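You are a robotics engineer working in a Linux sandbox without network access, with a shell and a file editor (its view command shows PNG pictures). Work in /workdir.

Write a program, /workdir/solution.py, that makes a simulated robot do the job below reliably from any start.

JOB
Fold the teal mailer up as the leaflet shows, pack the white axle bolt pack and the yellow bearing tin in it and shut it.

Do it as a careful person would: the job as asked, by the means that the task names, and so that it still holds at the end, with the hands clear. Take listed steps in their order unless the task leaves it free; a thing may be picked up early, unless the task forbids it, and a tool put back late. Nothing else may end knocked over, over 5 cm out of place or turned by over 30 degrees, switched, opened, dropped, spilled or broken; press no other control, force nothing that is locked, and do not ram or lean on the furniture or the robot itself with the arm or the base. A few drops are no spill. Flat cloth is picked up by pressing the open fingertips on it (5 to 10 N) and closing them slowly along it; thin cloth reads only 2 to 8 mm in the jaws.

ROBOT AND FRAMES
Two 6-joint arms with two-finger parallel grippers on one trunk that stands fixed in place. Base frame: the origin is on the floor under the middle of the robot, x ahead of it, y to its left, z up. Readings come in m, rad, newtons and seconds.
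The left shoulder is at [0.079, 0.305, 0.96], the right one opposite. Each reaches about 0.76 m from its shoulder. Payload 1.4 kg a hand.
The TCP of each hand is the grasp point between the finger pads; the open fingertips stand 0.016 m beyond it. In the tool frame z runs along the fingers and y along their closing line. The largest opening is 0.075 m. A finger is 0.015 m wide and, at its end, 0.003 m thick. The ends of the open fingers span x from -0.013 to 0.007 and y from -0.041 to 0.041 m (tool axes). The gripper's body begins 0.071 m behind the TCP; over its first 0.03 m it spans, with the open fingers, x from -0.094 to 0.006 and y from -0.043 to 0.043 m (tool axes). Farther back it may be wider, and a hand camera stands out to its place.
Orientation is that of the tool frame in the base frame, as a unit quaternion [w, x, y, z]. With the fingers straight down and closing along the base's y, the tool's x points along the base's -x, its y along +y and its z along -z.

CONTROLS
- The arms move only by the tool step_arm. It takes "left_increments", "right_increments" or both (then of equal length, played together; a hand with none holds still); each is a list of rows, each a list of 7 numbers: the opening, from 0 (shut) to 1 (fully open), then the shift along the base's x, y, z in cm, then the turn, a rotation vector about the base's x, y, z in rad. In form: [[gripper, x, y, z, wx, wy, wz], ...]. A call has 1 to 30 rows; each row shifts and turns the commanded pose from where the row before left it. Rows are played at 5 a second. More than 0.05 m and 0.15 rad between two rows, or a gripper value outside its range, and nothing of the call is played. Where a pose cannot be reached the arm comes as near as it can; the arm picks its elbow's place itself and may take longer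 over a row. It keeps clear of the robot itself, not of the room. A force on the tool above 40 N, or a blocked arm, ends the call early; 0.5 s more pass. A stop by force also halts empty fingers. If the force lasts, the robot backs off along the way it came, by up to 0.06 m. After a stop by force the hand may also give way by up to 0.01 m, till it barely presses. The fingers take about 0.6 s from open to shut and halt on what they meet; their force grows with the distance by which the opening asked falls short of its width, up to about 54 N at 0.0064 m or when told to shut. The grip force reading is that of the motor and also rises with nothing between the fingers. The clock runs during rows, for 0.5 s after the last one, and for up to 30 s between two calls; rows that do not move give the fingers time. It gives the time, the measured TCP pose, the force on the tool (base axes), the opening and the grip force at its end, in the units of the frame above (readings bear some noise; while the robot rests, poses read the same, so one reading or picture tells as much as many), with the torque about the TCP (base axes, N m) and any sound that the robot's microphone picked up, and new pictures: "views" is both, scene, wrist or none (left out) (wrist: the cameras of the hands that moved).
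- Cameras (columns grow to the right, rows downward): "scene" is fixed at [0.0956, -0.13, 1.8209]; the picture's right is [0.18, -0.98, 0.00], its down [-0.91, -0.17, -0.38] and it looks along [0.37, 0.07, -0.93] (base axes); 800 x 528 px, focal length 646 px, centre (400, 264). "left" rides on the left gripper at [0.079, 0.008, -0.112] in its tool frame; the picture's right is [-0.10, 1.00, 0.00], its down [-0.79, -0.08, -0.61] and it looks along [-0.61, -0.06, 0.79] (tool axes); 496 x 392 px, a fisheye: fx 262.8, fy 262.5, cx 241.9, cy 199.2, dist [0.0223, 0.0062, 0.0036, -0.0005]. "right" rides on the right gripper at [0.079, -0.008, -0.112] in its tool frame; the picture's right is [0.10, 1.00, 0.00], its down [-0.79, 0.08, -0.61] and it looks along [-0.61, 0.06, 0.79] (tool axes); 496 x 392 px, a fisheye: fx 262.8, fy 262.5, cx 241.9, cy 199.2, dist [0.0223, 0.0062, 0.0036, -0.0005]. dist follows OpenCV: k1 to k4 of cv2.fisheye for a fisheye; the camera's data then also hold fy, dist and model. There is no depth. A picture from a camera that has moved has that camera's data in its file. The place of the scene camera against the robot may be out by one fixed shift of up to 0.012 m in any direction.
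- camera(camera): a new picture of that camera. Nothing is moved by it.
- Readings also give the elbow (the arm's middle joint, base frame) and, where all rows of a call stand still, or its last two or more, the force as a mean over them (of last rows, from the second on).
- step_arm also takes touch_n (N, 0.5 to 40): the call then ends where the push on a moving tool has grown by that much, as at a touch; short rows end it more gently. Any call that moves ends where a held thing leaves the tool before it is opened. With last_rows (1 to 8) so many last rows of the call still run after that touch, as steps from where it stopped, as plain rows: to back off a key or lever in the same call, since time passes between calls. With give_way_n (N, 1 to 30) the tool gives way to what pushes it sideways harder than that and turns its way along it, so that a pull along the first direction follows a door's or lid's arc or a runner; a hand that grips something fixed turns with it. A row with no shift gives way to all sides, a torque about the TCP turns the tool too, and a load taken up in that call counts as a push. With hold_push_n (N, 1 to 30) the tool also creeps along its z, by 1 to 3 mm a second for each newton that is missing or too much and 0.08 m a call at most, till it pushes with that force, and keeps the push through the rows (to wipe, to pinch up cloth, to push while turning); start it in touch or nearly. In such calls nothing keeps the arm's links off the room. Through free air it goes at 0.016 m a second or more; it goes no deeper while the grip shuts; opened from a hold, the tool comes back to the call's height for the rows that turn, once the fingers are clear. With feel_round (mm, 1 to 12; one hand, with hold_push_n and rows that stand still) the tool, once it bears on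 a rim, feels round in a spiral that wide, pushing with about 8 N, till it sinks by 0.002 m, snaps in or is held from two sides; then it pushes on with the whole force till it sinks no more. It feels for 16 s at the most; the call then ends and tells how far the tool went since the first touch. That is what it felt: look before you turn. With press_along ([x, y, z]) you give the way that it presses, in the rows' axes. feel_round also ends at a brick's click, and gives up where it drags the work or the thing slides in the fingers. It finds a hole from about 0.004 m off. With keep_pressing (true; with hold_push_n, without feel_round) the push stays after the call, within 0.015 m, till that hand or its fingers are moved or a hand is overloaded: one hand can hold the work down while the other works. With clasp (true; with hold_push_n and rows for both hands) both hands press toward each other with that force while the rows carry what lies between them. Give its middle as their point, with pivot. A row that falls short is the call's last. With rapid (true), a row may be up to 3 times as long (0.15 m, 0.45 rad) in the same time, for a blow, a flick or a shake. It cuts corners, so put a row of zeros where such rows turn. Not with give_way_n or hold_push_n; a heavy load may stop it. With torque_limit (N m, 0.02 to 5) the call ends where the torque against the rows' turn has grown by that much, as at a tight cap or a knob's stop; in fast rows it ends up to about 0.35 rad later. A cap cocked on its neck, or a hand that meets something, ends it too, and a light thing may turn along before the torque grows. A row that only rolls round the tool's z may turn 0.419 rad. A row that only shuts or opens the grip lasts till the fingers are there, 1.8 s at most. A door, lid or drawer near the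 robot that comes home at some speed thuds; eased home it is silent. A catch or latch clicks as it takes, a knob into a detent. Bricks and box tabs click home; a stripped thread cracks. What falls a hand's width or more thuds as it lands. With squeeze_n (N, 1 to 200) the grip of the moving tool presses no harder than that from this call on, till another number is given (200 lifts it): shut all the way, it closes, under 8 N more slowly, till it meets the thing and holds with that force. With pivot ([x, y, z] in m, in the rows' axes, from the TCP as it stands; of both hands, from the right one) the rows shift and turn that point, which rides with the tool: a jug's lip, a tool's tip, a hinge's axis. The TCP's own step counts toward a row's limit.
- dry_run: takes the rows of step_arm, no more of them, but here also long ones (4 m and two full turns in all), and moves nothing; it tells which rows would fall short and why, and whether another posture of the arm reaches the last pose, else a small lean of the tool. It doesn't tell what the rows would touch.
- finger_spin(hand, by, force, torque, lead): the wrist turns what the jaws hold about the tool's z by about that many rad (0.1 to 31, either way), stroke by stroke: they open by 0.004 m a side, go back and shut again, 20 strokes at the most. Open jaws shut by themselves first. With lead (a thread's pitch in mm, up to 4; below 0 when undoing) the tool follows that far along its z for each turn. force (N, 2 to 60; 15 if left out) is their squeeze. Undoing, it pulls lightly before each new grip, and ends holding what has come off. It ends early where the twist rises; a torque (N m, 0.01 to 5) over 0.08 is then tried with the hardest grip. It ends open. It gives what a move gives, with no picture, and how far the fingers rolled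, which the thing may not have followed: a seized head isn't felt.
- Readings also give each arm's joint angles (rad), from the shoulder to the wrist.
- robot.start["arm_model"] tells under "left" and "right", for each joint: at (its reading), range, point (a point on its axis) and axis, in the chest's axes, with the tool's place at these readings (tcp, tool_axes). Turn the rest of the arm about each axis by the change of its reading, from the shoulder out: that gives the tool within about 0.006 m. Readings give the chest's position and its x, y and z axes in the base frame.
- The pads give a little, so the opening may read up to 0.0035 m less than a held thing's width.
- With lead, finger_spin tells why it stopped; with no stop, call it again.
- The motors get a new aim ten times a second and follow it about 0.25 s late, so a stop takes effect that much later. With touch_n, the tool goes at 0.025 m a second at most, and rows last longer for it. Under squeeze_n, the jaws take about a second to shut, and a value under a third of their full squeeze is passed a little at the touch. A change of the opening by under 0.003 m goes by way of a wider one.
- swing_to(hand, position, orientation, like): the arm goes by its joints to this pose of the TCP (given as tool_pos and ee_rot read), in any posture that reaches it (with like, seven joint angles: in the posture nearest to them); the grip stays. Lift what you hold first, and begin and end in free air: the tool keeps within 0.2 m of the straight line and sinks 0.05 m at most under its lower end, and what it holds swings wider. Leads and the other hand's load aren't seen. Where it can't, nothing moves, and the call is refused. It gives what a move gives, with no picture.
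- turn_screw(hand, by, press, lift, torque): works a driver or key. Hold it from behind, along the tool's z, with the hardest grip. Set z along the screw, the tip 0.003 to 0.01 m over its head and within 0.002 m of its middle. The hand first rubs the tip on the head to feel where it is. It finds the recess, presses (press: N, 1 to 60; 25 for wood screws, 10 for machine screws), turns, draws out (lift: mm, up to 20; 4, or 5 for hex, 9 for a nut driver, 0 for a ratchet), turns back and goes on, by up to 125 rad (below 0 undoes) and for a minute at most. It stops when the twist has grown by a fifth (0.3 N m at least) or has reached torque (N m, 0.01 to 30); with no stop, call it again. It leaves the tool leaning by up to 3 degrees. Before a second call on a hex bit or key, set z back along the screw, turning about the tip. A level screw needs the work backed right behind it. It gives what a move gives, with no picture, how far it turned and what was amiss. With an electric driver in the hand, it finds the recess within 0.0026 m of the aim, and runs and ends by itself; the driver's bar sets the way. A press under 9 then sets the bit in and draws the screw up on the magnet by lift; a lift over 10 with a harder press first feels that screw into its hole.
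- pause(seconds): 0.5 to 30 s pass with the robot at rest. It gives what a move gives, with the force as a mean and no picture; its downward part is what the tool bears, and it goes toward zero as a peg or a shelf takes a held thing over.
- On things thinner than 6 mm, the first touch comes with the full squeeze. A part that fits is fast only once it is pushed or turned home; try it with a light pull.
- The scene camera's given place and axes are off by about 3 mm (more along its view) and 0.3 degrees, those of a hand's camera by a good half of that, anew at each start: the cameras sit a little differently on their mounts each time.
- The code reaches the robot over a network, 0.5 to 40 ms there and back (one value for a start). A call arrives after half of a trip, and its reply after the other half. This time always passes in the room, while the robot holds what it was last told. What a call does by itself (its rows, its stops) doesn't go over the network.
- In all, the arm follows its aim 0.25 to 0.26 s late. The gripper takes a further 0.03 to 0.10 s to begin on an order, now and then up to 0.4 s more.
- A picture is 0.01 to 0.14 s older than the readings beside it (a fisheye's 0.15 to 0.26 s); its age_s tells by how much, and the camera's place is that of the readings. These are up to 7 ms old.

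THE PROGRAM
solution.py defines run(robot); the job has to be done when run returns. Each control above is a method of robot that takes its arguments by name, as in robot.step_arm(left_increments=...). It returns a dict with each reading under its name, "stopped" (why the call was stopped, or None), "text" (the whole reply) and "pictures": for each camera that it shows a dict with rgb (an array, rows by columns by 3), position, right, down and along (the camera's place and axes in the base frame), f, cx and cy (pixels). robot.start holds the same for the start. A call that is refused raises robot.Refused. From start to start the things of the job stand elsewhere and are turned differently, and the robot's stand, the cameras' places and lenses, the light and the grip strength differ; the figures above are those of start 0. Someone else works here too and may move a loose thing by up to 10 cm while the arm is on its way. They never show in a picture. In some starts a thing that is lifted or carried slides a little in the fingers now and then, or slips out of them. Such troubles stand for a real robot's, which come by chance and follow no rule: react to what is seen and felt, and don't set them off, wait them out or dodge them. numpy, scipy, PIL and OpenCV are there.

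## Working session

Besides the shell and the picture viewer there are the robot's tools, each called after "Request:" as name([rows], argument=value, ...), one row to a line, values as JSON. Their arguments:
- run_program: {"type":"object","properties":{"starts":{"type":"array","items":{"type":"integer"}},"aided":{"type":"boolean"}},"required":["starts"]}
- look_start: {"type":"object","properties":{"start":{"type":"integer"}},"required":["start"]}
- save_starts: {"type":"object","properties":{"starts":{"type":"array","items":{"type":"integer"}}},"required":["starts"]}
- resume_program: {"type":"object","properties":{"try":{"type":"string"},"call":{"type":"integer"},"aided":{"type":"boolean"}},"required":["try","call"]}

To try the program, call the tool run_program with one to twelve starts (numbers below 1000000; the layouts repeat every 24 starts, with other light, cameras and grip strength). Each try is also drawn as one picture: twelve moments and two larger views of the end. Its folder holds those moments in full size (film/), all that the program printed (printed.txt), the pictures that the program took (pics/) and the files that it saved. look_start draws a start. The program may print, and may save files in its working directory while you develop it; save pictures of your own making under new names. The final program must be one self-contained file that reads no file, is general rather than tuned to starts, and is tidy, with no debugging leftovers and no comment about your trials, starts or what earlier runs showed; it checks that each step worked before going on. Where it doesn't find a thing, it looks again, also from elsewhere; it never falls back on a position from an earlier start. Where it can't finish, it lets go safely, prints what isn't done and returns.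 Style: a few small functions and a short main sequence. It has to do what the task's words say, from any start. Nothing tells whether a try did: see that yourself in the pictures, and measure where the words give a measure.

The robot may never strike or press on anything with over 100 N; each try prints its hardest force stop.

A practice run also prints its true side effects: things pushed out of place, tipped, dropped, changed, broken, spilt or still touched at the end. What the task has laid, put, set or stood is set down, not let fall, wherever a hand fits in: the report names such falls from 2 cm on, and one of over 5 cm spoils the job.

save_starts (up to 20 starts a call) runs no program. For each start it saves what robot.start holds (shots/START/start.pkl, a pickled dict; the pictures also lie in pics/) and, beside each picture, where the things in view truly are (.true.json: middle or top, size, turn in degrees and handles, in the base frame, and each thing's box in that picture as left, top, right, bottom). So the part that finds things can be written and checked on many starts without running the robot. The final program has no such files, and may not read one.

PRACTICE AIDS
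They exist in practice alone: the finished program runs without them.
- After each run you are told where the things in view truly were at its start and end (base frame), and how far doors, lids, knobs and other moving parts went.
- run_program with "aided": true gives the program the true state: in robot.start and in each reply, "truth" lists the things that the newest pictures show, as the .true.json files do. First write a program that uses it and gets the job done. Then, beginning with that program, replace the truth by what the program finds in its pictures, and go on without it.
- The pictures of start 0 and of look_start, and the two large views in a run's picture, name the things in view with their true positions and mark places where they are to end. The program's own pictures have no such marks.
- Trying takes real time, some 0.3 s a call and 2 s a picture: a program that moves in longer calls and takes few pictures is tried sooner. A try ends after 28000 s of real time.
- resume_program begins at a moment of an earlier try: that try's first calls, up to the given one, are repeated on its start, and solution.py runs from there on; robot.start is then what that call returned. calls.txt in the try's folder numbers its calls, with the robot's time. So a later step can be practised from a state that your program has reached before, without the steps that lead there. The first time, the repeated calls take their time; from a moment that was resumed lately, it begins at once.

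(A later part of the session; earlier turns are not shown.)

```bash
cd /workdir; cat src/10_geometry.py src/20_arms.py
```

```text
import re
from typing import NamedTuple

import cv2
import numpy as np
from scipy.linalg import block_diag
from scipy.spatial import KDTree
from scipy.spatial.transform import Rotation

# Lengths are in mm and angles in degrees; only the Arms class speaks the robot's units.
# The box frame sits on the table under the middle of the mailer's floor:
# u runs to the right side wall, v to the lid, w up.
U, V, W = np.eye(3)
HANDS = ("left", "right")
SIDE = {"left": -1, "right": 1}
TABLE = 740.0
CARD = 3.0
JAW = 75.0
TIP = 16.0


# ---------------------------------------------------------------- geometry

def unit(v):
    v = np.asarray(v, float)
    return v / np.linalg.norm(v)


def sin(a):
    return np.sin(np.radians(a))


def cos(a):
    return np.cos(np.radians(a))


def wrap(a, period=360):
    return (a + period / 2) % period - period / 2


def pose(R=np.eye(3), p=(0, 0, 0)):
    T = np.eye(4)
    T[:3, :3], T[:3, 3] = R, p
    return T


def turn(axis, angle, about=(0, 0, 0)):
    """The rotation by angle round the line through about."""
    x, y, z = unit(axis)
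    K = np.array([[0, -z, y], [z, 0, -x], [-y, x, 0]])
    R = np.eye(3) + sin(angle) * K + (1 - cos(angle)) * K @ K
    return pose(R, about - R @ about)


def shift(*p):
    return pose(p=np.ravel(p))


def inverse(T):
    return pose(T[:3, :3].T, -T[:3, :3].T @ T[:3, 3])


def apply(T, points):
    return np.asarray(points, float) @ T[:3, :3].T + T[:3, 3]


def on_table(x, y, yaw):
    return shift(x, y, TABLE) @ turn(W, yaw)


def yaw_of(T):
    return np.degrees(np.arctan2(T[1, 0], T[0, 0]))


def rotvec(R):
    return Rotation.from_matrix(R[:3, :3]).as_rotvec()


def nudged(T, twist):
    """T shifted by twist[:3] and turned in place by the rotation vector twist[3:]."""
    return pose(Rotation.from_rotvec(twist[3:], degrees=True).as_matrix() @ T[:3, :3], T[:3, 3] + twist[:3])


def difference(A, B):
    """The twist that takes B to A."""
    return np.r_[A[:3, 3] - B[:3, 3], np.degrees(rotvec(A @ inverse(B)))]


# ---------------------------------------------------------------- the mailer

def mirrored(half):
    return half + [(-u, v) for u, v in half[::-1]]


def build_panels():
    """name: (parent, a point of the crease, the way outward, outline), all as the blank lies flat."""
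    panels = {
        "floor": (None, (0, 0), (0, 1), mirrored([(98, -61.5), (98, 61.5)])),
        "front": ("floor", (0, -61.5), (0, -1),
                  mirrored([(0.1, -110), (7.5, -113), (11, -120.5), (95, -120.5), (95, -61.5)])),
        "back": ("floor", (0, 61.5), (0, 1), mirrored([(95, 61.5), (95, 120.5)])),
        "lid": ("back", (0, 120.5), (0, 1), mirrored([(88.5, 120.5), (88.5, 240)])),
        "tuck": ("lid", (0, 240), (0, 1),
                 mirrored([(82.5, 240), (82.5, 273), (80, 282.5), (72.5, 290), (63, 292.5)])),
    }
    ear = [(95, 64.5), (152, 64.5), (152, 102), (129, 116), (95, 118.5)]
    wing = [(87, 122.5), (99, 127), (112, 138), (126, 154), (137.5, 175), (137.5, 217), (87, 234)]
    for side, s in SIDE.items():
        for name, parent, u0, outline in (
                ("front ear", "front", 95, [(u, -v) for u, v in ear]),
                ("back ear", "back", 95, ear),
                ("wing", "lid", 87, wing),
                ("outer", "floor", 98, [(98, -61.5), (157.3, -61.5), (157.3, 61.5), (98, 61.5)]),
                ("top", side + " outer", 157.3, [(157.3, -58.5), (164, -58.5), (164, 58.5), (157.3, 58.5)]),
                ("inner", side + " top", 164, [(164, -58), (221.5, -55), (221.5, 55), (164, 58)])):
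            panels[f"{side} {name}"] = (parent, (s * u0, 0), (s, 0), [(s * u, v) for u, v in outline])
    return panels


PANELS = build_panels()


def panel_poses(folds):
    """For each panel the map from the flat blank (w = 0 in the middle of the card) to the box frame."""
    poses = {"floor": shift(0, 0, CARD / 2)}
    for name, (parent, crease, out, _) in PANELS.items():
        if parent:
            poses[name] = poses[parent] @ turn((out[1], -out[0], 0), folds.get(name, 0), np.array([*crease, 0.]))
    return poses


# ---------------------------------------------------------------- the arms

JOINT_LOW = np.array([-2.58, -1.53, .035, -1.535, .035, -2.059])
JOINT_HIGH = np.array([3.01, 2.059, 3.05, 1.535, 3.106, 2.059])
JOINT_STIFFNESS = (80, 80, 70, 13, 12, 12)
LEAST_CHANGE = 3.1  # a smaller change of the opening would go by way of a wider one


def joints(hand, T):
    """The joint angles (rad) for a tool pose and the places of elbow and wrist, or None."""
    s, x, z = -SIDE[hand], T[:3, 0], T[:3, 2]
    upper, fore = 264.0, 252.2
    wrist, base = T[:3, 3] - 166 * z - 44.5 * x, np.array([60, 300 * s, 960.])
    swing = np.arctan2(wrist[1] - base[1], wrist[0] - base[0])
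    out = np.array([np.cos(swing), np.sin(swing), 0])
    across = np.array([-out[1], out[0], 0])
    link = unit(z - across * (z @ across))
    knuckle, shoulder = wrist - 74 * link, base + 20 * out
    reach, rise = (knuckle - shoulder) @ out, (knuckle - shoulder)[2]
    span = np.hypot(reach, rise)
    if span >= upper + fore:
        return None
    up = np.arctan2(rise, reach) + np.arccos(np.clip((upper ** 2 + span ** 2 - fore ** 2) / (2 * upper * span), -1, 1))
    elbow = shoulder + upper * (np.cos(up) * out + np.sin(up) * W)
    down = np.arctan2((knuckle - elbow)[2], (knuckle - elbow) @ out)
    x0 = np.cross(across, link)
    q = [-s * swing, np.pi / 2 - up, up - down + .2405,
         wrap(down - np.arctan2(link[2], link @ out), 2 * np.pi) - .2405,
         np.pi / 2 + s * np.arcsin(np.clip(z @ across, -1, 1)),
         -s * np.arctan2(x @ np.cross(z, x0), x @ x0)]
    return np.array(q), (elbow, knuckle, wrist)


def joint_room(hand, T):
    """How far (rad) the arm stays from its nearest joint limit at a tool pose."""
    found = joints(hand, T)
    return -9 if found is None else min((found[0] - JOINT_LOW).min(), (JOINT_HIGH - found[0]).min())


def joint_axes(hand, T):
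    """Each joint's axis as (direction, point), from the shoulder to the wrist."""
    found = joints(hand, T)
    if found is None:
        return [(W, T[:3, 3])] * 6
    elbow, knuckle, wrist = found[1]
    base = np.array([60, -300 * SIDE[hand], 960.])
    across = unit(np.cross(W, wrist - base))
    return [(W, base), (across, base), (across, elbow), (across, knuckle),
            (unit(np.cross(across, wrist - knuckle)), wrist), (T[:3, 2], wrist)]


def straining(hand, T, force, point):
    """What to command so that the soft arm stands at T and exerts force (N) at point."""
    twist = np.zeros(6)
    for (axis, origin), stiffness in zip(joint_axes(hand, T), JOINT_STIFFNESS):
        angle = np.cross(point - origin, force) @ axis / 1000 / stiffness
        twist += angle * np.r_[np.cross(axis, T[:3, 3] - origin), np.degrees(axis)]
    return nudged(T, twist)


def attitude(toward, lean, camera):
    """Fingers down, the hand leaning by lean to the azimuth toward, its camera to the azimuth camera."""
    upright = pose(np.array([[cos(camera), sin(camera), 0], [sin(camera), -cos(camera), 0], [0, 0, -1]]))
    return turn((-sin(toward), cos(toward), 0), lean) @ upright


def tip_at(point, A, offset=0.0):
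    """The tool pose with attitude A whose fingertip, offset along the closing line, is at point."""
    return shift(point) @ A @ shift(0, -offset, -TIP)


class Stop(NamedTuple):
    """A waypoint: the tool's pose, the opening, and the force (N) to exert at a point of the tool."""
    pose: np.ndarray
    opening: float = 0
    force: tuple = (0, 0, 0)
    point: tuple = (0, 0, TIP)

    def moved(self, T):
        return self._replace(pose=T @ self.pose, force=T[:3, :3] @ self.force)

    def plus(self, *force):
        return self._replace(force=np.add(self.force, force))

    def eased(self):
        return self._replace(force=(0, 0, 0))

    def raised(self, height):
        return self._replace(pose=shift(0, 0, height) @ self.pose, force=(0, 0, 0))

    def mirrored(self):
        flip_u, flip_y = np.diag([-1, 1, 1, 1]), np.diag([1, -1, 1, 1])
        return Stop(flip_u @ self.pose @ flip_y, self.opening, flip_u[:3, :3] @ self.force, flip_y[:3, :3] @ self.point)


def at(point, A, opening=0, finger=0, force=(0, 0, 0)):
    """The waypoint with a fingertip at point: finger is 1 or -1 along the closing line, or 0 for the middle."""
    offset = finger * opening / 2
    return Stop(tip_at(point, A, offset), opening, force, (0, offset, TIP))


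def between(A, B, t):
    R = Rotation.from_rotvec(t * rotvec(B @ inverse(A))).as_matrix() @ A[:3, :3]
    return pose(R, A[:3, 3] + t * (B[:3, 3] - A[:3, 3]))


class Arms:
    """Moves the hands along lists of (pose, opening) and keeps track of what was commanded."""

    def __init__(self, robot):
        self.robot, self.reply, self.resting, self.clicks = robot, robot.start, True, 0
        self.aim = {h: self.tool(h) for h in HANDS}
        self.opening = {h: min(JAW, self.width(h)) for h in HANDS}

    def tool(self, hand):
        w, x, y, z = self.reply[hand + "_ee_rot"]
        return pose(Rotation.from_quat([x, y, z, w]).as_matrix(), 1000 * np.array(self.reply[hand + "_tool_pos"]))

    def width(self, hand):
        return 1000 * self.reply[hand + "_width"]

    def push(self, hand):
        """The force (N) that the fingertips exert, from how far the joints have given way."""
        T = self.tool(hand)
        aimed, reached = joints(hand, self.aim[hand]), joints(hand, T)
        if aimed is None or reached is None:
            return np.zeros(3)
        tip = apply(T, (0, 0, TIP))
        levers = np.array([np.cross(axis, tip - origin) / 1000 for axis, origin in joint_axes(hand, T)])
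        signs = SIDE[hand] ** np.array([1, 0, 0, 0, 1, 1])
        return np.linalg.lstsq(levers, JOINT_STIFFNESS * (aimed[0] - reached[0]) * signs, rcond=None)[0]

    def rows(self, ways, step):
        """Cuts the ways into short steps; the hands pass their waypoints together."""
        rows = {h: [(self.aim[h], self.opening[h])] for h in ways}
        for i in range(max(map(len, ways.values()))):
            goals = {h: way[i] if i < len(way) else rows[h][-1] for h, way in ways.items()}
            legs = [difference(T, rows[h][-1][0]) for h, (T, _) in goals.items()]
            n = int(max(max(np.linalg.norm(d[:3]) / step, np.linalg.norm(d[3:]) / min(8, .38 * step)) for d in legs)) + 1
            for h, (T, opening) in goals.items():
                start, before = rows[h][-1]
                opening = before if abs(opening - before) < LEAST_CHANGE else opening
                rows[h] += [(between(start, T, (k + 1) / n), opening) for k in range(n)]
        return {h: r[1:] for h, r in rows.items()}

    def increments(self, hand, rows):
        before = [self.aim[hand]] + [T for T, _ in rows]
        steps = [(difference(T, A), opening) for (T, opening), A in zip(rows, before)]
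        return [[float(opening / JAW), *map(float, d[:3] / 10), *map(float, np.radians(d[3:]))] for d, opening in steps]

    def move(self, ways, step=35, **options):
        """Plays the ways, step mm a row; tells whether they were played to the end."""
        rows, retries = self.rows(ways, step), 3
        while any(rows.values()):
            self.reply = self.robot.step_arm(**{h + "_increments": self.increments(h, r[:30]) for h, r in rows.items()},
                                             **options)
            text, self.resting = self.reply["text"], False
            self.clicks += text.count("click")
            cut = re.search(r"(?:stopped in|out of reach[^\n]*?) row (\d+)", text)
            played = int(cut.group(1)) if cut else 30
            lost = [h for h in HANDS if self.reply["stopped"] or f"{h} hand out of reach" in text]
            if "out of reach" in text:
                self.wait(.6)
            for h, r in rows.items():
                self.aim[h], self.opening[h] = r[:played][-1]
                rows[h] = r[played:]
            if lost:
                left = {h: rows.get(h) or [(self.aim[h], self.opening[h])] for h in HANDS}
                self.aim.update({h: self.tool(h) for h in lost})
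                retries -= 1
                if retries < 0 or "left the tool" not in text:
                    return False
                rows = self.rows(left, step)
        return True

    def regain(self, hand):
        """For a hand in free air: tells whether it is far from its aim, and then aims from where it is."""
        astray = np.linalg.norm(difference(self.aim[hand], self.tool(hand))) > 16
        if astray:
            self.aim[hand] = self.tool(hand)
        return astray

    def wait(self, seconds):
        self.reply, self.resting = self.robot.pause(seconds=seconds), True

    def settle(self):
        if not self.resting:
            self.wait(.6)
```

```bash
cd /workdir; cat src/30_vision.py src/35_plan.py
```

```text
# ---------------------------------------------------------------- pictures

class View:
    """One picture with its camera."""

    def __init__(self, picture):
        self.camera = pose(np.c_[picture["right"], picture["down"], picture["along"]],
                           1000 * np.array(picture["position"]))
        self.focal = np.array([picture["f"], picture.get("fy", picture["f"])])
        self.centre = np.array([picture["cx"], picture["cy"]]) - .5
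        self.lens = picture.get("dist")
        self.rgb = cv2.GaussianBlur(picture["rgb"].astype(np.float32), (0, 0), .7)
        r, g, b = np.moveaxis(self.rgb, 2, 0)
        self.teal = (g - r) / (g + r + 12)
        self.light = np.log(g + b + 12)
        self.hidden = np.zeros(g.shape, np.uint8)

    def bend(self, angle):
        k, t = self.lens, angle ** 2
        return angle * (1 + t * (k[0] + t * (k[1] + t * (k[2] + t * k[3]))))

    def pixels(self, points):
        q = apply(inverse(self.camera), points)
        if self.lens is None:
            return self.centre + self.focal * q[..., :2] / np.maximum(q[..., 2:], 1)
        radius = np.linalg.norm(q[..., :2], axis=-1, keepdims=True) + 1e-9
        return self.centre + self.focal * q[..., :2] / radius * self.bend(np.arctan2(radius, q[..., 2:]))

    def rays(self, pixels):
        q = (np.asarray(pixels, float) - self.centre) / self.focal
        ahead = np.ones_like(q[..., :1])
        if self.lens is not None:
            angle = radius = np.linalg.norm(q, axis=-1, keepdims=True) + 1e-9
            for _ in range(5):
                angle = angle * radius / self.bend(angle)
            q, ahead = q / radius * np.sin(angle), np.cos(angle)
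        return np.concatenate([q, ahead], -1) @ self.camera[:3, :3].T

    def sample(self, image, pixels, outside=0):
        at = np.asarray(pixels, np.float32).reshape(len(pixels), -1, 2)
        how = cv2.INTER_NEAREST if image.dtype == np.uint8 else cv2.INTER_LINEAR
        found = cv2.remap(image, at, None, how, borderMode=cv2.BORDER_CONSTANT, borderValue=outside)
        return found.reshape(np.shape(pixels)[:-1] + image.shape[2:])

    def hide(self, points):
        """Marks what lies behind the convex hull of the points as unknown."""
        points = points[apply(inverse(self.camera), points)[:, 2] > 5]
        if len(points) > 2:
            cv2.fillConvexPoly(self.hidden, cv2.convexHull(np.int32(self.pixels(points).clip(-3000, 3000))), 1)


def block(x, y, z):
    return np.array([(a, b, c) for a in np.linspace(*x, 3) for b in np.linspace(*y, 3) for c in np.linspace(*z, 3)])


def hide_hand(view, hand, T, width, own):
    """Hides the hand and its arm in the view; own tells that the camera rides on this hand."""
    m = 1.5 if own else 8
    for s in (-1, 1):
        levels = [block((back - m, 6 + m), (s * (width / 2 - m), s * (width / 2 + thick + m)), (z + m, z + m))
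                  for z, back, thick in ((16, -3, 1), (9, -11, 4), (-24, -38, 14), (-66, -97, 27))]
        for lower, upper in zip(levels, levels[1:]):
            view.hide(apply(T, np.vstack([lower, upper])))
    for y in range(-45, 45, 15):
        view.hide(apply(T, block((-100 - m, 6 + m), (y - m, y + 15 + m), (-100, -66 + m))))
    found = None if own else joints(hand, T)
    if found:
        elbow, knuckle, wrist = found[1]
        ball = block((-38, 38), (-38, 38), (-38, 38))
        view.hide(apply(T, block((-20, 105), (-25, 25), (-140, -95))))
        chain = [np.array([80, -300 * SIDE[hand], 960]), elbow, knuckle, wrist, apply(T, [-44, 0, -100])]
        for a, b in zip(chain, chain[1:]):
            view.hide(np.vstack([a + ball, (a + b) / 2 + ball, b + ball]))


# ---------------------------------------------------------------- the mailer in pictures

NAMES = list(PANELS)
REACHES = (30, 20, 14, 9, 6, 4, 3, 3)


def build_outline(spacing=4.0):
    """Points along all panel borders: place, way along, way out, panel; and a map of the flat blank."""
    place, along, out, owner = [], [], [], []
    flat = np.full((1000, 1000), -1, np.int8)
    for k, (_, _, _, outline) in enumerate(PANELS.values()):
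        corners = np.array(outline, float)
        cv2.fillPoly(flat, [np.int32(8 * (2 * corners + (500, 300)))], k, shift=3)
        hand = np.sign(cv2.contourArea(np.float32(corners), True))
        for a, b in zip(corners, np.roll(corners, -1, 0)):
            n = int(np.linalg.norm(b - a) / spacing)
            for t in (np.arange(n) + .5) / max(n, 1):
                d = unit(b - a)
                place.append([*(a + t * (b - a)), 0])
                along.append([*d, 0])
                out.append([hand * d[1], -hand * d[0], 0])
                owner.append(k)
    return np.array(place), np.array(along), np.array(out), np.array(owner), flat


EDGE_PLACE, EDGE_ALONG, EDGE_OUT, EDGE_OWNER, FLAT = build_outline()
CARRIES = np.eye(len(NAMES), dtype=bool)
for child, name in enumerate(NAMES[1:], 1):
    CARRIES[:, child] |= CARRIES[:, NAMES.index(PANELS[name][0])]


def panel_at(places):
    """The panel at each place of the flat blank, or -1."""
    cell = np.rint((2 * places[:, :2] + (500, 300)).clip(0, 999)).astype(int)
    return FLAT[cell[:, 1], cell[:, 0]]


def placed_panels(view, box, folds):
    """The pose of each panel's face that is turned to the camera, and which face it is (1: inner)."""
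    poses = [box @ T for T in panel_poses(folds).values()]
    faces = np.array([np.sign((view.camera[:3, 3] - T[:3, 3]) @ T[:3, 2]) for T in poses])
    return np.array([T @ shift(0, 0, f * CARD / 2) for T, f in zip(poses, faces)]), faces


def cast(view, poses, pixels):
    """The panel that each pixel shows, or -1."""
    rays = view.rays(pixels)
    seen, depth = np.full(len(rays), -1), np.full(len(rays), np.inf)
    for k, T in enumerate(poses):
        eye, way = apply(inverse(T), view.camera[:3, 3]), rays @ T[:3, :3]
        t = -eye[2] / np.where(way[:, 2] == 0, 1e-9, way[:, 2])
        hit = (t > 0) & (t < depth) & (panel_at(eye + t[:, None] * way) == k)
        seen[hit], depth[hit] = k, t[hit]
    return seen


def visible_edges(view, box, folds):
    """The border points in sight: place, pixel, pixel normal, panel, and the panel beyond (-1: none)."""
    poses, faces = placed_panels(view, box, folds)
    R = poses[EDGE_OWNER, :3, :3]
    place = np.einsum("nij,nj->ni", R, EDGE_PLACE) + poses[EDGE_OWNER, :3, 3]
    pixel = view.pixels(place)
    along, out = (view.pixels(place + np.einsum("nij,nj->ni", R, way)) - pixel for way in (EDGE_ALONG, EDGE_OUT))
    normal = along[:, ::-1] * (1, -1) / (np.linalg.norm(along, axis=1, keepdims=True) + 1e-9)
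    normal *= np.sign((normal * out).sum(1, keepdims=True))
    keep = view.sample(view.hidden, pixel, 1) == 0
    place, pixel, normal, owner = place[keep], pixel[keep], normal[keep], EDGE_OWNER[keep]
    if not keep.any():
        return place, pixel, normal, owner, owner
    inner, beyond, farther = cast(view, poses, np.vstack([pixel + d * normal for d in (-1.5, 2, 6)])).reshape(3, -1)
    beyond = np.where(beyond < 0, farther, beyond)
    facing = poses[:, :3, 2] * faces[:, None]
    alike = (beyond >= 0) & (faces[owner] == faces[beyond]) & ((facing[owner] * facing[beyond]).sum(1) > cos(25))
    keep = (inner == owner) & ~alike
    return place[keep], pixel[keep], normal[keep], owner[keep], beyond[keep]


def edge_strengths(view, pixel, normal, beyond, reach):
    """How much each step along the normals, up to reach pixels, looks like the border: 0 to 1."""
    line = pixel[:, None] + np.arange(-reach - 3, reach + 4)[:, None] * normal[:, None]
    teal, light = view.sample(view.teal, line), view.sample(view.light, line)
    covered = view.sample(view.hidden, line, 1) > 0
    inside, outside = teal[:, :-6], teal[:, 6:]
    rim = (teal[:, 2:-4] - teal[:, 4:-2]) / .12 * (outside < .09)
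    step = abs(light[:, 2:-4] - light[:, 4:-2] + light[:, 1:-5] - light[:, 5:-1]) / .4 * (outside > .09)
    strength = np.where(beyond[:, None] < 0, rim, step) * (inside > .12) * ~(covered[:, :-6] | covered[:, 6:])
    return strength.clip(0, None)


def find_edges(view, pixel, normal, beyond, reach):
    """How far along its normal each border point truly lies, and the trust in it."""
    strength = edge_strengths(view, pixel, normal, beyond, reach)
    steps = np.arange(-reach, reach + 1)
    peak = (strength >= np.roll(strength, 1, 1)) & (strength >= np.roll(strength, -1, 1))
    best = (np.minimum(strength, 1) * peak * (1 - .5 * abs(steps) / reach) + .01 * strength).argmax(1)
    a, b, c = (strength[np.arange(len(best)), (best + d).clip(0, 2 * reach)] for d in (-1, 0, 1))
    offset = steps[best] + ((c - a) / (2 * np.maximum(2 * b - a - c, 1e-6))).clip(-.5, .5)
    return offset, np.where(b > .25, np.minimum(b, 1), 0) * np.where(beyond < 0, 1, .5)


def blurred(view, box, folds, pixel):
    """Which pixels lie by a panel that is seen edge-on, so that its cut edge hides the outline."""
    poses = placed_panels(view, box, folds)[0][EDGE_OWNER]
    place = np.einsum("nij,nj->ni", poses[:, :3, :3], EDGE_PLACE) + poses[:, :3, 3]
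    sight = place - view.camera[:3, 3]
    edge_on = abs((sight * poses[:, :3, 2]).sum(1)) < sin(12) * np.linalg.norm(sight, axis=1)
    return KDTree(view.pixels(place[edge_on])).query(pixel)[0] < 5 if edge_on.any() else np.zeros(len(pixel), bool)


def fit_mailer(view, believed, box, folds, spread, loose, reaches):
    """Draws the model, from the pose box, onto the picture's edges.

    spread is the covariance of its shift and turn from the believed pose, loose tells how far each crease may be off.
    Gives the box, the folds, the share of outline points that fit, and what the picture tells of the box.
    """
    folds, creases = dict(folds), [NAMES.index(n) for n in loose]
    prior = block_diag(np.linalg.inv(spread), *[d ** -2. for d in loose.values()])
    moved = np.r_[difference(box, believed), np.zeros(len(loose))]
    for reach in reaches:
        place, pixel, normal, owner, beyond = visible_edges(view, box, folds)
        if len(place) < 12:
            return box, folds, 0.0, np.zeros((6, 6))
        offset, trust = find_edges(view, pixel, normal, beyond, reach)
        trust = trust * np.where(beyond < 0, 1, min(1, (6 / reach) ** 2))
        pull = np.stack([((view.pixels(place + e) - pixel) * normal).sum(1) for e in np.eye(3)], 1)
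        columns = [pull, np.radians(np.cross(place - box[:3, 3], pull))]
        poses = panel_poses(folds)
        for k in creases:
            _, crease, out, _ = PANELS[NAMES[k]]
            T = box @ poses[NAMES[k]]
            swing = np.cross(T[:3, :3] @ (out[1], -out[0], 0), place - apply(T, [*crease, 0]))
            columns.append(np.radians((swing * pull).sum(1) * CARRIES[k, owner])[:, None])
        J, change = np.hstack(columns), np.zeros(len(prior))
        for scale in np.geomspace(reach, max(reach / 5, .8), 6):
            weight = trust / (1 + ((offset - J @ change) / scale) ** 2) ** 2 / (3 * scale) ** 2
            known = (J.T * weight) @ J + prior
            change = np.linalg.solve(known, (J.T * weight) @ offset - prior @ moved)
        moved += change
        box = nudged(box, change[:6])
        for k, d in zip(creases, change[6:]):
            folds[NAMES[k]] = folds.get(NAMES[k], 0) + d
    fits = (trust > 0) & (abs(offset - J @ change) < np.maximum(1.6, 1.5 * np.linalg.norm(pull, axis=1)))
    telling = (beyond < 0) & (fits | ~blurred(view, box, folds, pixel))
    share = fits[telling].sum() / (telling.sum() + 10)
    return box, folds, share, np.linalg.inv(np.linalg.inv(known)[:6, :6]) - prior[:6, :6]


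def cover(view, box, folds):
    """By how many the teal pixels under the model outnumber the others."""
    shape = np.zeros_like(view.hidden)
    for k, T in enumerate(panel_poses(folds).values()):
        cv2.fillPoly(shape, [np.int32(view.pixels(apply(box @ T, EDGE_PLACE[EDGE_OWNER == k])).round())], 1)
    under = (shape > 0) & (view.hidden == 0)
    return 2 * np.count_nonzero(view.teal[under] > .09) - np.count_nonzero(under)


def support(view, box, folds, name):
    """How well the picture shows the borders of a panel and of those that it carries."""
    _, pixel, normal, owner, beyond = visible_edges(view, box, folds)
    own = CARRIES[NAMES.index(name), owner]
    if not own.any():
        return 0
    return (edge_strengths(view, pixel[own], normal[own], beyond[own], 3).max(1).clip(0, 1) - .45).sum()


def scan_crease(view, box, folds, name, expected, sharp):
    """The crease's angle that explains the picture best; the expected one where it shows no difference."""
    def score(angle):
        trial = {**folds, name: angle}
        return cover(view, box, trial) / 30 + (sharp and support(view, box, trial, name)) - abs(angle - expected) / 30

    angles = expected + np.arange(-120, 121, 3 if sharp else 6)
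    return max(angles[(angles > -25) & (angles < (93 if name in ("front", "back") else 120))], key=score)


# ---------------------------------------------------------------- maps of the table

class Item(NamedTuple):
    name: str
    hand: str
    colour: str
    outline: list
    height: float

    @property
    def solid(self):
        return np.array([(x, y, z) for x, y in self.outline for z in (0, self.height)])


PACK = Item("white axle bolt pack", "right", "red", mirrored([(45, -22), (45, 22)]), 22)
TIN = Item("yellow bearing tin", "left", "yellow", [(27.5 * cos(a), 27.5 * sin(a)) for a in range(0, 360, 20)], 21)
GRID = 2.0
MAP_X, MAP_Y = np.arange(100, 900, GRID), np.arange(-760, 640, GRID)


def panel_solids(folds):
    return [apply(T, [(u, v, 0) for u, v in PANELS[name][3]]) for name, T in panel_poses(folds).items()]


class Map:
    """A picture redrawn onto the table top, with its colours told apart from that of the wood."""

    def __init__(self, view):
        self.eye = view.camera[:3, 3]
        x, y = np.meshgrid(MAP_X, MAP_Y, indexing="ij")
        pixels = view.pixels(np.dstack([x, y, 0 * x + TABLE]))
        self.seen = view.sample(view.hidden, pixels, 1) == 0
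        r, g, b = np.moveaxis(np.log(view.sample(view.rgb, pixels) + 6), 2, 0)
        warm = self.seen & (r > g) & (g > b + .18)
        red, yellow = (c - np.median(c[warm] if warm.any() else c) for c in (r - g, g - b))
        self.teal = view.sample(view.teal, pixels) > .08
        self.wood = (red < .2) & (yellow > -.13) & (yellow < .25) & ~self.teal
        self.marks = {"red": red > .33, "yellow": (yellow > .35) & (red < .25)}

    def front_edge(self):
        """The x at which the table top begins."""
        bare = (self.seen & ~self.teal)[:, abs(MAP_Y) < 420]
        share = (self.wood[:, abs(MAP_Y) < 420] & bare).sum(1) / (bare.sum(1) + 1)
        return MAP_X[np.cumsum((share - .5) * bare.any(1))[MAP_X < 450].argmin()]

    def silhouette(self, solids, place, half):
        shape = np.zeros((2 * half + 1, 2 * half + 1), np.uint8)
        for solid in solids:
            rays = apply(on_table(*place), solid) - self.eye
            shadow = self.eye[:2] + rays[:, :2] * (TABLE - self.eye[2]) / np.minimum(rays[:, 2:], -1)
            corners = ((shadow - place[:2])[:, ::-1] / GRID + half).clip(-999, 999)
            cv2.fillConvexPoly(shape, cv2.convexHull(np.int32(8 * corners)), 1, shift=3)
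        return shape

    def match(self, mask, solids, around, radius, yaws):
        """How well (up to 1) and at which x, y and yaw the solids' silhouette covers the mask best."""
        score = np.float32(np.where(mask, 1, -1) * self.seen)
        near = np.hypot(MAP_X[:, None] - around[0], MAP_Y - around[1]) < radius
        half = int(max(np.linalg.norm(solid, axis=1).max() for solid in solids) / GRID) + 20
        best = (-1, np.array([*around, 0]))
        for yaw in yaws:
            shape = self.silhouette(solids, np.array([*around, yaw]), half)
            template = 2 * np.float32(shape) - cv2.dilate(shape, np.ones((9, 9)))
            fit = near * cv2.filter2D(score, -1, template, borderType=cv2.BORDER_CONSTANT) / abs(template).sum()
            i, j = np.unravel_index(fit.argmax(), fit.shape)
            if fit[i, j] > best[0]:
                best = (fit[i, j], np.array([MAP_X[i], MAP_Y[j], yaw]))
        return best

    def mailer(self, folds, around, radius, yaws):
        solids = panel_solids(folds)
        _, place = self.match(self.teal, solids, around, radius, yaws)
        quality, place = self.match(self.teal, solids, place[:2], 40, place[2] + np.arange(-4, 5))
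        return place if quality > .4 else None

    def item(self, item):
        """The item's x, y and yaw, or None."""
        marks = cv2.morphologyEx(np.uint8(self.marks[item.colour] & self.seen), cv2.MORPH_CLOSE, np.ones((9, 9)))
        _, _, stats, centres = cv2.connectedComponentsWithStats(marks)
        seeds = [(MAP_X[int(i)], MAP_Y[int(j)]) for (j, i), area in zip(centres[1:], stats[1:, 4])
                 if area * GRID ** 2 > (150 if item is PACK else 1200) and 230 < MAP_X[int(i)] < 780]
        mask, yaws = ~self.wood & ~self.teal, np.arange(0, 180, 6) if item is PACK else [0]
        fits = [self.match(mask, [item.solid], seed, 45, yaws) for seed in seeds]
        fits = [self.match(mask, [item.solid], p[:2], 12, p[2] + np.arange(-4, 5, 2)) for _, p in fits]
        quality, place = max(fits, key=lambda fit: fit[0], default=(0, None))
        self.quality = quality  # dev
        return place if quality > .6 else None
```

```bash
cd /workdir; cat src/40_cell.py src/50_touch.py src/55_arrange.py
```

```text
# ---------------------------------------------------------------- what is known of hands and mailer

# One Kalman filter holds each arm's errors (joint zeros, foot, camera seat),
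# the scene camera's shift, and the mailer's x, y and yaw.
ARM_SPREAD = [.6, .6, .8, 3.5, 2.5, 4.5, 12, 12, 8, 2, 2, 2]
PART = {"left": slice(0, 12), "right": slice(12, 24), "scene": slice(24, 27), "mailer": slice(27, 30)}
PICTURE_NOISE = np.diag([1, 1, 1, .3, .3, .3]) ** 2
TOP = shift(0, 0, TABLE)


class Trouble(Exception):
    """A step has failed for good."""


class Cell:
    """The robot and the mailer: moves in true poses and learns from every picture."""

    def __init__(self, arms):
        self.arms, self.folds, self.edge, self.load = arms, {}, None, None
        self.state = np.zeros(30)
        self.spread = np.diag(np.array(2 * ARM_SPREAD + [8, 8, 8, 1, 1, 1], float) ** 2)
        for hand in HANDS:
            T = tip_at((400, -200 * SIDE[hand], 850), attitude(0, 0, 180))
            self.learn(self.effect(hand, T, T[:3, 3])[:3], np.zeros(3), np.eye(3) / 5 ** 2)

    @property
    def place(self):
        return self.state[PART["mailer"]]

    @property
    def box(self):
        return on_table(*self.place)

    @property
    def bench(self):
        """The x at which the mailer is worked on."""
        return max(398, self.edge + 100)

    def effect(self, hand, T, about):
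        """How the arm's errors shift and turn the hand's camera round a point."""
        H = np.zeros((6, len(self.state)))
        turns = [np.r_[np.radians(np.cross(axis, about - point)), axis] for axis, point in joint_axes(hand, T)]
        H[:, PART[hand]] = np.c_[np.transpose(turns), np.eye(6, 3), np.r_[T[:3, :3], np.zeros((3, 3))]]
        return H

    def learn(self, H, miss, known):
        gain = self.spread @ H.T @ np.linalg.solve(known @ H @ self.spread @ H.T + np.eye(len(H)), known)
        self.state = self.state + gain @ miss
        self.spread = self.spread - gain @ H @ self.spread

    def truly(self, hand, T):
        """Where the tool is when it reads T."""
        errors = self.state[PART[hand]]
        for (axis, point), angle in list(zip(joint_axes(hand, T), errors))[::-1]:
            T = turn(axis, angle, point) @ T
        return shift(errors[6:9]) @ T

    def reading_for(self, hand, wanted):
        T = wanted
        for _ in range(3):
            T = nudged(T, difference(wanted, self.truly(hand, T)))
        return T

    def tool(self, hand):
        return self.truly(hand, self.arms.tool(hand))

    def command(self, hand, stop):
        T = self.reading_for(hand, stop.pose)
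        return straining(hand, T, stop.force, apply(T, stop.point)), stop.opening

    def go(self, ways, step=35, frame=None, **options):
        """Moves the hands along lists of waypoints, which are given in the box frame unless another is named."""
        frame = self.box if frame is None else frame
        return self.arms.move({h: [self.command(h, stop.moved(frame)) for stop in way] for h, way in ways.items()},
                              step, **options)

    def fly(self, ways, frame=None):
        """Like go, for ways that end in free air; makes sure that the hands get there."""
        arrived = self.go(ways, frame=frame)
        self.arms.settle()
        if any([self.arms.regain(hand) for hand in ways]) or not arrived:
            self.go({hand: way[-1:] for hand, way in ways.items()}, frame=frame)

    def grip(self, hand, opening, **options):
        self.arms.move({hand: [(self.arms.aim[hand], opening)]}, **options)

    def view(self, camera):
        self.arms.settle()
        view = View(self.arms.robot.camera(camera=camera)["pictures"][camera])
        seat = shift(self.state[PART[camera]][-3:])
        if camera in HANDS:
            seat = self.tool(camera) @ seat @ inverse(self.arms.tool(camera))
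        view.camera = seat @ view.camera
        for hand in HANDS:
            hide_hand(view, hand, self.tool(hand), self.arms.width(hand), hand == camera)
        return view

    def moved(self, distance, angle, place=None):
        """Notes that the mailer may have moved by about so much, from its last place or from the given one."""
        part = PART["mailer"]
        self.state[part] = self.place if place is None else place
        self.spread[part, part] += np.diag([distance, distance, angle]) ** 2

    def look(self, camera, loose={}, doubted=()):
        """Fits the mailer in a new picture, with these creases loose or in doubt; tells whether it fits."""
        view, box, folds = self.view(camera), self.box, dict(self.folds)
        if camera in HANDS:
            H, noise = -self.effect(camera, self.arms.tool(camera), box[:3, 3]), PICTURE_NOISE
        else:
            H, noise = -np.eye(6, 3) @ np.eye(30)[PART["scene"]], 4 * PICTURE_NOISE
        H[:, PART["mailer"]] = np.eye(6)[:, (0, 1, 5)]
        expected = H @ self.spread @ H.T + 6 * PICTURE_NOISE
        loose, seen = {**dict.fromkeys(self.folds, 1.5), **dict.fromkeys(doubted, 4), **loose}, box
        for sharp in (False, True)[:1 + bool(doubted)]:
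            for name in doubted:
                folds[name] = scan_crease(view, seen, folds, name, self.folds.get(name, 0), sharp)
            reaches = REACHES[4 if sharp else 2 * (camera == "scene"):]
            seen, folds, share, known = fit_mailer(view, box, seen, folds, expected, loose, reaches)
        self.note(camera, view, seen, folds, share)  # dev
        if share > .5:
            whole = difference(seen, box)
            miss = whole + np.linalg.solve(known + 1e-6 * np.eye(6), np.linalg.solve(expected, whole))
            self.learn(H, miss, np.linalg.solve(known @ noise + np.eye(6), known))
            self.folds = folds
        return share > .5

    def track(self, camera, loose={}, doubted=()):
        """Like look, but searches for the mailer where it has gone from its place or changed its shape."""
        if self.look(camera, loose, doubted):
            return
        known = self.state, self.spread
        standing = [name for name in ("back", "lid", "front") if name in self.folds and name not in doubted]
        for other in ("scene", *HANDS):
            found = Map(self.view(other)).mailer(self.folds, self.place[:2], 150, self.place[2] + np.arange(-48, 49, 6))
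            for place, doubts in ((found, doubted), (None, [*standing, *doubted])):
                self.state, self.spread = known[0].copy(), known[1].copy()
                self.moved(8, 3, place)
                if self.look(camera, loose, doubts) or other != camera and self.look(other, loose, doubts):
                    return
        raise Trouble("the mailer does not look as it should")

    def angle(self, camera, name, loose={}):
        """Measures a crease, whatever its angle may be."""
        self.track(camera, loose, [name])
        return self.folds[name]

    def note(self, *what):  # dev
        pass  # dev


# ---------------------------------------------------------------- fingers on card

def finger_corners(opening, finger):
    """Points along the edges of one finger, or of both for finger 0, in the tool frame."""
    up = np.arange(0, 61, 2.)
    back, thick = (np.interp(up, (0, 10, 20, 40, 60), t) for t in ((-4, -13, -22, -38, -58), (3, 5, 7, 11, 17)))
    sides = [s * (opening / 2 + thick) for s in (-1, 1)] if finger == 0 else \
        [finger * (opening / 2 + t) for t in (0 * thick, thick)]
    return np.vstack([np.c_[x, y, TIP - up] for x in (back, 0 * up + 6) for y in sides])


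def pushing(panel, folds, place, A, opening=0, finger=0, newtons=0, gap=0):
    """The waypoint at which a finger rests against a panel's outer face, its tip at that place of the blank."""
    T, tip = panel_poses(folds)[panel], np.array([0, finger * opening / 2, TIP])
    corners = finger_corners(opening, finger)
    local = apply(A, corners - tip) @ T[:3, :3] + (*place, 0)
    height = np.where(panel_at(local) >= 0, local[:, 2], -99)
    point = apply(T, (*place, -CARD / 2 - gap - height.max()))
    return Stop(shift(point - apply(A, tip)) @ A, opening, newtons * T[:3, 2], corners[height.argmax()])


def scooping(panel, folds, place, A, opening, finger, depth, newtons):
    """The waypoint at which a panel's edge lies on the pad, depth from the fingertip."""
    T = panel_poses(folds)[panel]
    contact, normal = np.array([0, finger * opening / 2, TIP - depth]), -finger * A[:3, 1]
    force = normal * newtons / max(normal @ T[:3, 2], .6)
    return Stop(shift(apply(T, (*place, -CARD / 2)) - apply(A, contact)) @ A, opening, force, contact)


def holding(place, A, opening=0, newtons=20):
    """The waypoint at which the fingertips press the card onto the table."""
    lowest = apply(A, finger_corners(opening, 0) - (0, 0, TIP))[:, 2].min()
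    return at((*place, CARD - lowest), A, opening, 0, (0, 0, -newtons))


def press_down(cell, hand, hold):
    cell.go({hand: [hold.raised(10)]})
    cell.go({hand: [hold.raised(-2), hold]}, step=8)


def lift_off(cell, hand, hold, height=90):
    cell.go({hand: [hold.raised(-2), hold.raised(height)]}, step=20)


def sided(hand, *stops):
    """Waypoints laid out for the right hand on the right side, for this hand on its own side."""
    return [stop if hand == "right" else stop.mirrored() for stop in stops]


def other(hand):
    return HANDS[hand == "left"]


BESIDE = at((170, -40, 120), attitude(-10, 25, -45), 36)


def stand_by(cell, hands=HANDS):
    cell.fly({hand: sided(hand, BESIDE) for hand in hands})


def until(done, action, what, tries=3):
    """Repeats an action till its result is there."""
    for _ in range(tries):
        action()
        if done():
            return
    raise Trouble(what)


# ---------------------------------------------------------------- finding and carrying

ASIDE = {"left": 370, "right": -540}


def rest(cell, places=ASIDE, x=250):
    """Takes the hands, open and fingers down, high above the table's front edge at these y."""
    cell.fly({hand: [at((x, y, 215), attitude(0, 0, 180), JAW)] for hand, y in places.items()}, TOP)


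def search(cell, hands):
    """Maps of the table from one viewpoint after another."""
    yield Map(cell.view("scene"))
    for share, x in ((1, 250), (.4, 270), (.75, 330)):
        rest(cell, {hand: share * ASIDE[hand] for hand in hands}, x)
        for camera in ("scene", *hands):
            yield Map(cell.view(camera))


def survey(cell):
    """Finds the table's edge and the blank, and has both hands learn their errors by looking at it."""
    rest(cell)
    for table in search(cell, HANDS):
        cell.edge = cell.edge or table.front_edge()
        place = table.mailer({}, (450, -50), 330, np.arange(0, 360, 6))
        if place is not None:
            cell.moved(20, 3, place)
            return calibrate(cell, 150)
    raise Trouble("the teal mailer was not found")


def calibrate(cell, height):
    for toward, lean, camera in ((-30, 5, -50), (0, 25, -80), (-70, 20, -10)):
        x, y = np.clip(cell.place[:2], (390, -70), (460, 70))
        stop = at((140, -20, height), attitude(toward, lean, camera), JAW)
        cell.go({hand: sided(hand, stop) for hand in HANDS}, frame=on_table(x, y, -90))
        for hand in HANDS:
            cell.track(hand)
    cell.look("scene")


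def find(cell, item):
    for table in search(cell, [item.hand]):
        place = table.item(item)
        if place is not None:
            return place
    raise Trouble(f"the {item.name} was not found")


def grasping(x, y, camera, floor=0):
    """The waypoint at which the fingers are round an item, leaning to the camera's side to clear the open lid."""
    return at((x - 3 * cos(camera), y - 3 * sin(camera), floor + 8), attitude(camera, 28, camera), JAW)


def homeward(hand, point):
    """The azimuth and the distance from a point to the foot of the hand's arm."""
    x, y = np.array([60, -300 * SIDE[hand]]) - point[:2]
    return np.degrees(np.arctan2(y, x)), np.hypot(x, y)


def grasp_of(item, place):
    home, _ = homeward(item.hand, place)
    return grasping(*place[:2], home + (wrap(place[2] - home, 180) if item is PACK else 0))


def holds(cell, hand):
    return cell.arms.width(hand) > 15


def pick(cell, item):
    """Goes over the item, looks at it from there and grips it; gives the grasp."""
    hand, place = item.hand, find(cell, item)
    for _ in range(6):
        grasp = grasp_of(item, place)
        cell.go({hand: [grasp.raised(130), grasp.raised(80)]}, frame=TOP)
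        seen = Map(cell.view(hand)).item(item)
        if seen is not None and np.linalg.norm(seen[:2] - place[:2]) < 25:
            grasp = grasp_of(item, seen)
            cell.go({hand: [grasp.raised(40), grasp]}, step=20, frame=TOP)
            cell.say(f"at {item.name[0]} {seen}", [hand])  # dev
            cell.grip(hand, 0, squeeze_n=200)
            grasp = grasp._replace(opening=0)
            cell.go({hand: [grasp.raised(14)]}, step=10, frame=TOP)
            if holds(cell, hand):
                cell.load = hand, grasp
                return grasp
            cell.go({hand: [grasp._replace(opening=JAW).raised(h) for h in (14, 14, 130)]}, frame=TOP)
            seen = None
        place = find(cell, item) if seen is None else seen
    raise Trouble(f"the {item.name} could not be gripped")


def set_down(cell, hand, grasp, frame):
    """Lowers what the hand holds till it stands, lets go and rises."""
    cell.go({hand: [grasp._replace(opening=0).raised(h) for h in (8, -2, -2)]}, step=8, frame=frame)
    cell.say("down", [hand])  # dev
    free = grasp._replace(opening=min(JAW, cell.arms.width(hand) + 16))
    cell.go({hand: [free.raised(h) for h in (0, 0, 0, 0, 25, 50, 115)]}, frame=frame)
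    cell.load = None


def parking(cell, item):
    """Where an item is out of the way of the blank and of the arms while they fold it."""
    return np.array((cell.bench, -505) if item is PACK else (cell.bench + 180, 390))


def park(cell, item):
    hand, spot = item.hand, parking(cell, item)
    for _ in range(4):
        if np.linalg.norm(find(cell, item)[:2] - spot) < 30:
            return
        grasp = pick(cell, item)
        x, y = apply(grasp.pose, (0, 0, TIP))[:2]
        way = [grasping(spot[0], y, 180) if item is PACK else grasping(x, spot[1], 180), grasping(*spot, 180)]
        cell.go({hand: [stop._replace(opening=0).raised(14) for stop in way]}, step=25, frame=TOP)
        set_down(cell, hand, way[-1], TOP)
        rest(cell, {hand: ASIDE[hand] * .6})
    raise Trouble(f"the {item.name} could not be set aside")


def stow(cell, item):
    """Sets the item on the mailer's floor, on its hand's side."""
    hand = item.hand
    inside = grasping(36 * SIDE[hand], 5, -90, CARD)._replace(opening=0)
    beside = inside.moved(shift(SIDE[hand] * 160, -10, -CARD))
    for _ in range(4):
        pick(cell, item)
        cell.track("scene")
        cell.go({hand: [beside.raised(14)]}, step=25)
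        cell.load = hand, beside.moved(inverse(TOP) @ cell.box)
        cell.track("scene")
        place = None
        if holds(cell, hand):
            cell.go({hand: [beside.raised(82), inside.raised(79), inside.raised(8)]}, step=25)
            set_down(cell, hand, inside, cell.box)
            place = Map(cell.view(hand)).item(item)
            cell.say(f"packed {place}", [hand])  # dev
        cell.go({hand: [beside.raised(130)._replace(opening=JAW)]})
        place = find(cell, item) if place is None else place
        if (abs(apply(inverse(cell.box), (*place[:2], TABLE))[:2]) < (80, 50)).all():
            return
    raise Trouble(f"the {item.name} is not in the mailer")


# ---------------------------------------------------------------- laying the blank straight

MIDDLE = np.array([0, 86, 0])
PADS = [(0, 264, CARD)] + [(s * u, v, CARD) for s in (-1, 1) for u, v in ((193, 0), (123, -86), (123, 86), (108, 192), (55, -90))]


def stroke(cell, goal, angle):
    """The blank's poses while it turns by up to angle toward the goal, and the best two places to press it at."""
    left = wrap(goal[2] - cell.place[2])
    start = apply(cell.box, MIDDLE)
    end = apply(on_table(*goal), MIDDLE) if abs(left) < angle else np.array([max(408, cell.edge + 145), 0, TABLE])
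    poses = [shift(start + t * (end - start)) @ turn(W, cell.place[2] + t * np.clip(left, -angle, angle)) @ shift(-MIDDLE)
             for t in np.linspace(0, 1, 5)]
    x, y = np.moveaxis([apply(T, PADS)[:, :2] for T in poses], 2, 0)
    room = np.minimum(x - max(cell.edge + 20, 260), 660 - x).min(0)
    apart = (y[:, :, None] - y[:, None]).min(0) - 170
    margin = np.minimum(np.minimum(room[:, None], room), apart / 2) + apart / 20
    pair = np.unravel_index(margin.argmax(), margin.shape)
    return margin.max(), poses, dict(zip(HANDS, pair))


def reaching(hand, point):
    """Fingers down, the hand leaning toward its arm's foot the more the farther the point is."""
    home, distance = homeward(hand, point)
    return attitude(home, np.interp(distance, (330, 640), (0, 36)), 180)


def drag(cell, poses, pads):
    """Presses a fingertip of each hand on the blank and slides it through the poses."""
    ways = {}
    for hand, pad in pads.items():
        path = np.array([apply(T, PADS[pad]) for T in poses])
        pull = 3.5 * (path[-1] - path[0]) / max(np.linalg.norm(path[-1] - path[0]), 15)
        ways[hand] = [at(p, reaching(hand, p), force=pull * (i > 0) + (0, 0, -9)) for i, p in enumerate(path)]
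    world = np.eye(4)
    cell.go({hand: [way[0].raised(90), way[0].raised(12)] for hand, way in ways.items()}, frame=world)
    cell.go({hand: [way[0].raised(0), way[0]] for hand, way in ways.items()}, step=8, frame=world)
    cell.say("pressed")  # dev
    cell.go({hand: way[1:] + way[-1:] for hand, way in ways.items()}, step=14, frame=world)
    cell.say("dragged")  # dev
    cell.go({hand: [way[-1]._replace(force=(0, 0, -4)), way[-1].raised(10), way[-1].raised(90)]
             for hand, way in ways.items()}, frame=world)
    cell.moved(10, 4, (*poses[-1][:2, 3], yaw_of(poses[-1])))


def lay_straight(cell):
    """Slides and turns the blank until its front wall faces the robot."""
    goal = np.array([cell.bench + 6, -10, -92])
    for _ in range(10):
        cell.track("scene")
        if np.linalg.norm(cell.place[:2] - goal[:2]) < 16 and abs(wrap(cell.place[2] - goal[2])) < 5:
            return calibrate(cell, 90)
        plans = [stroke(cell, goal, angle) for angle in (62, 45, 30)]
        drag(cell, *next((plan for plan in plans if plan[0] > 10), plans[-1])[1:])
    raise Trouble("the blank could not be laid straight")
```

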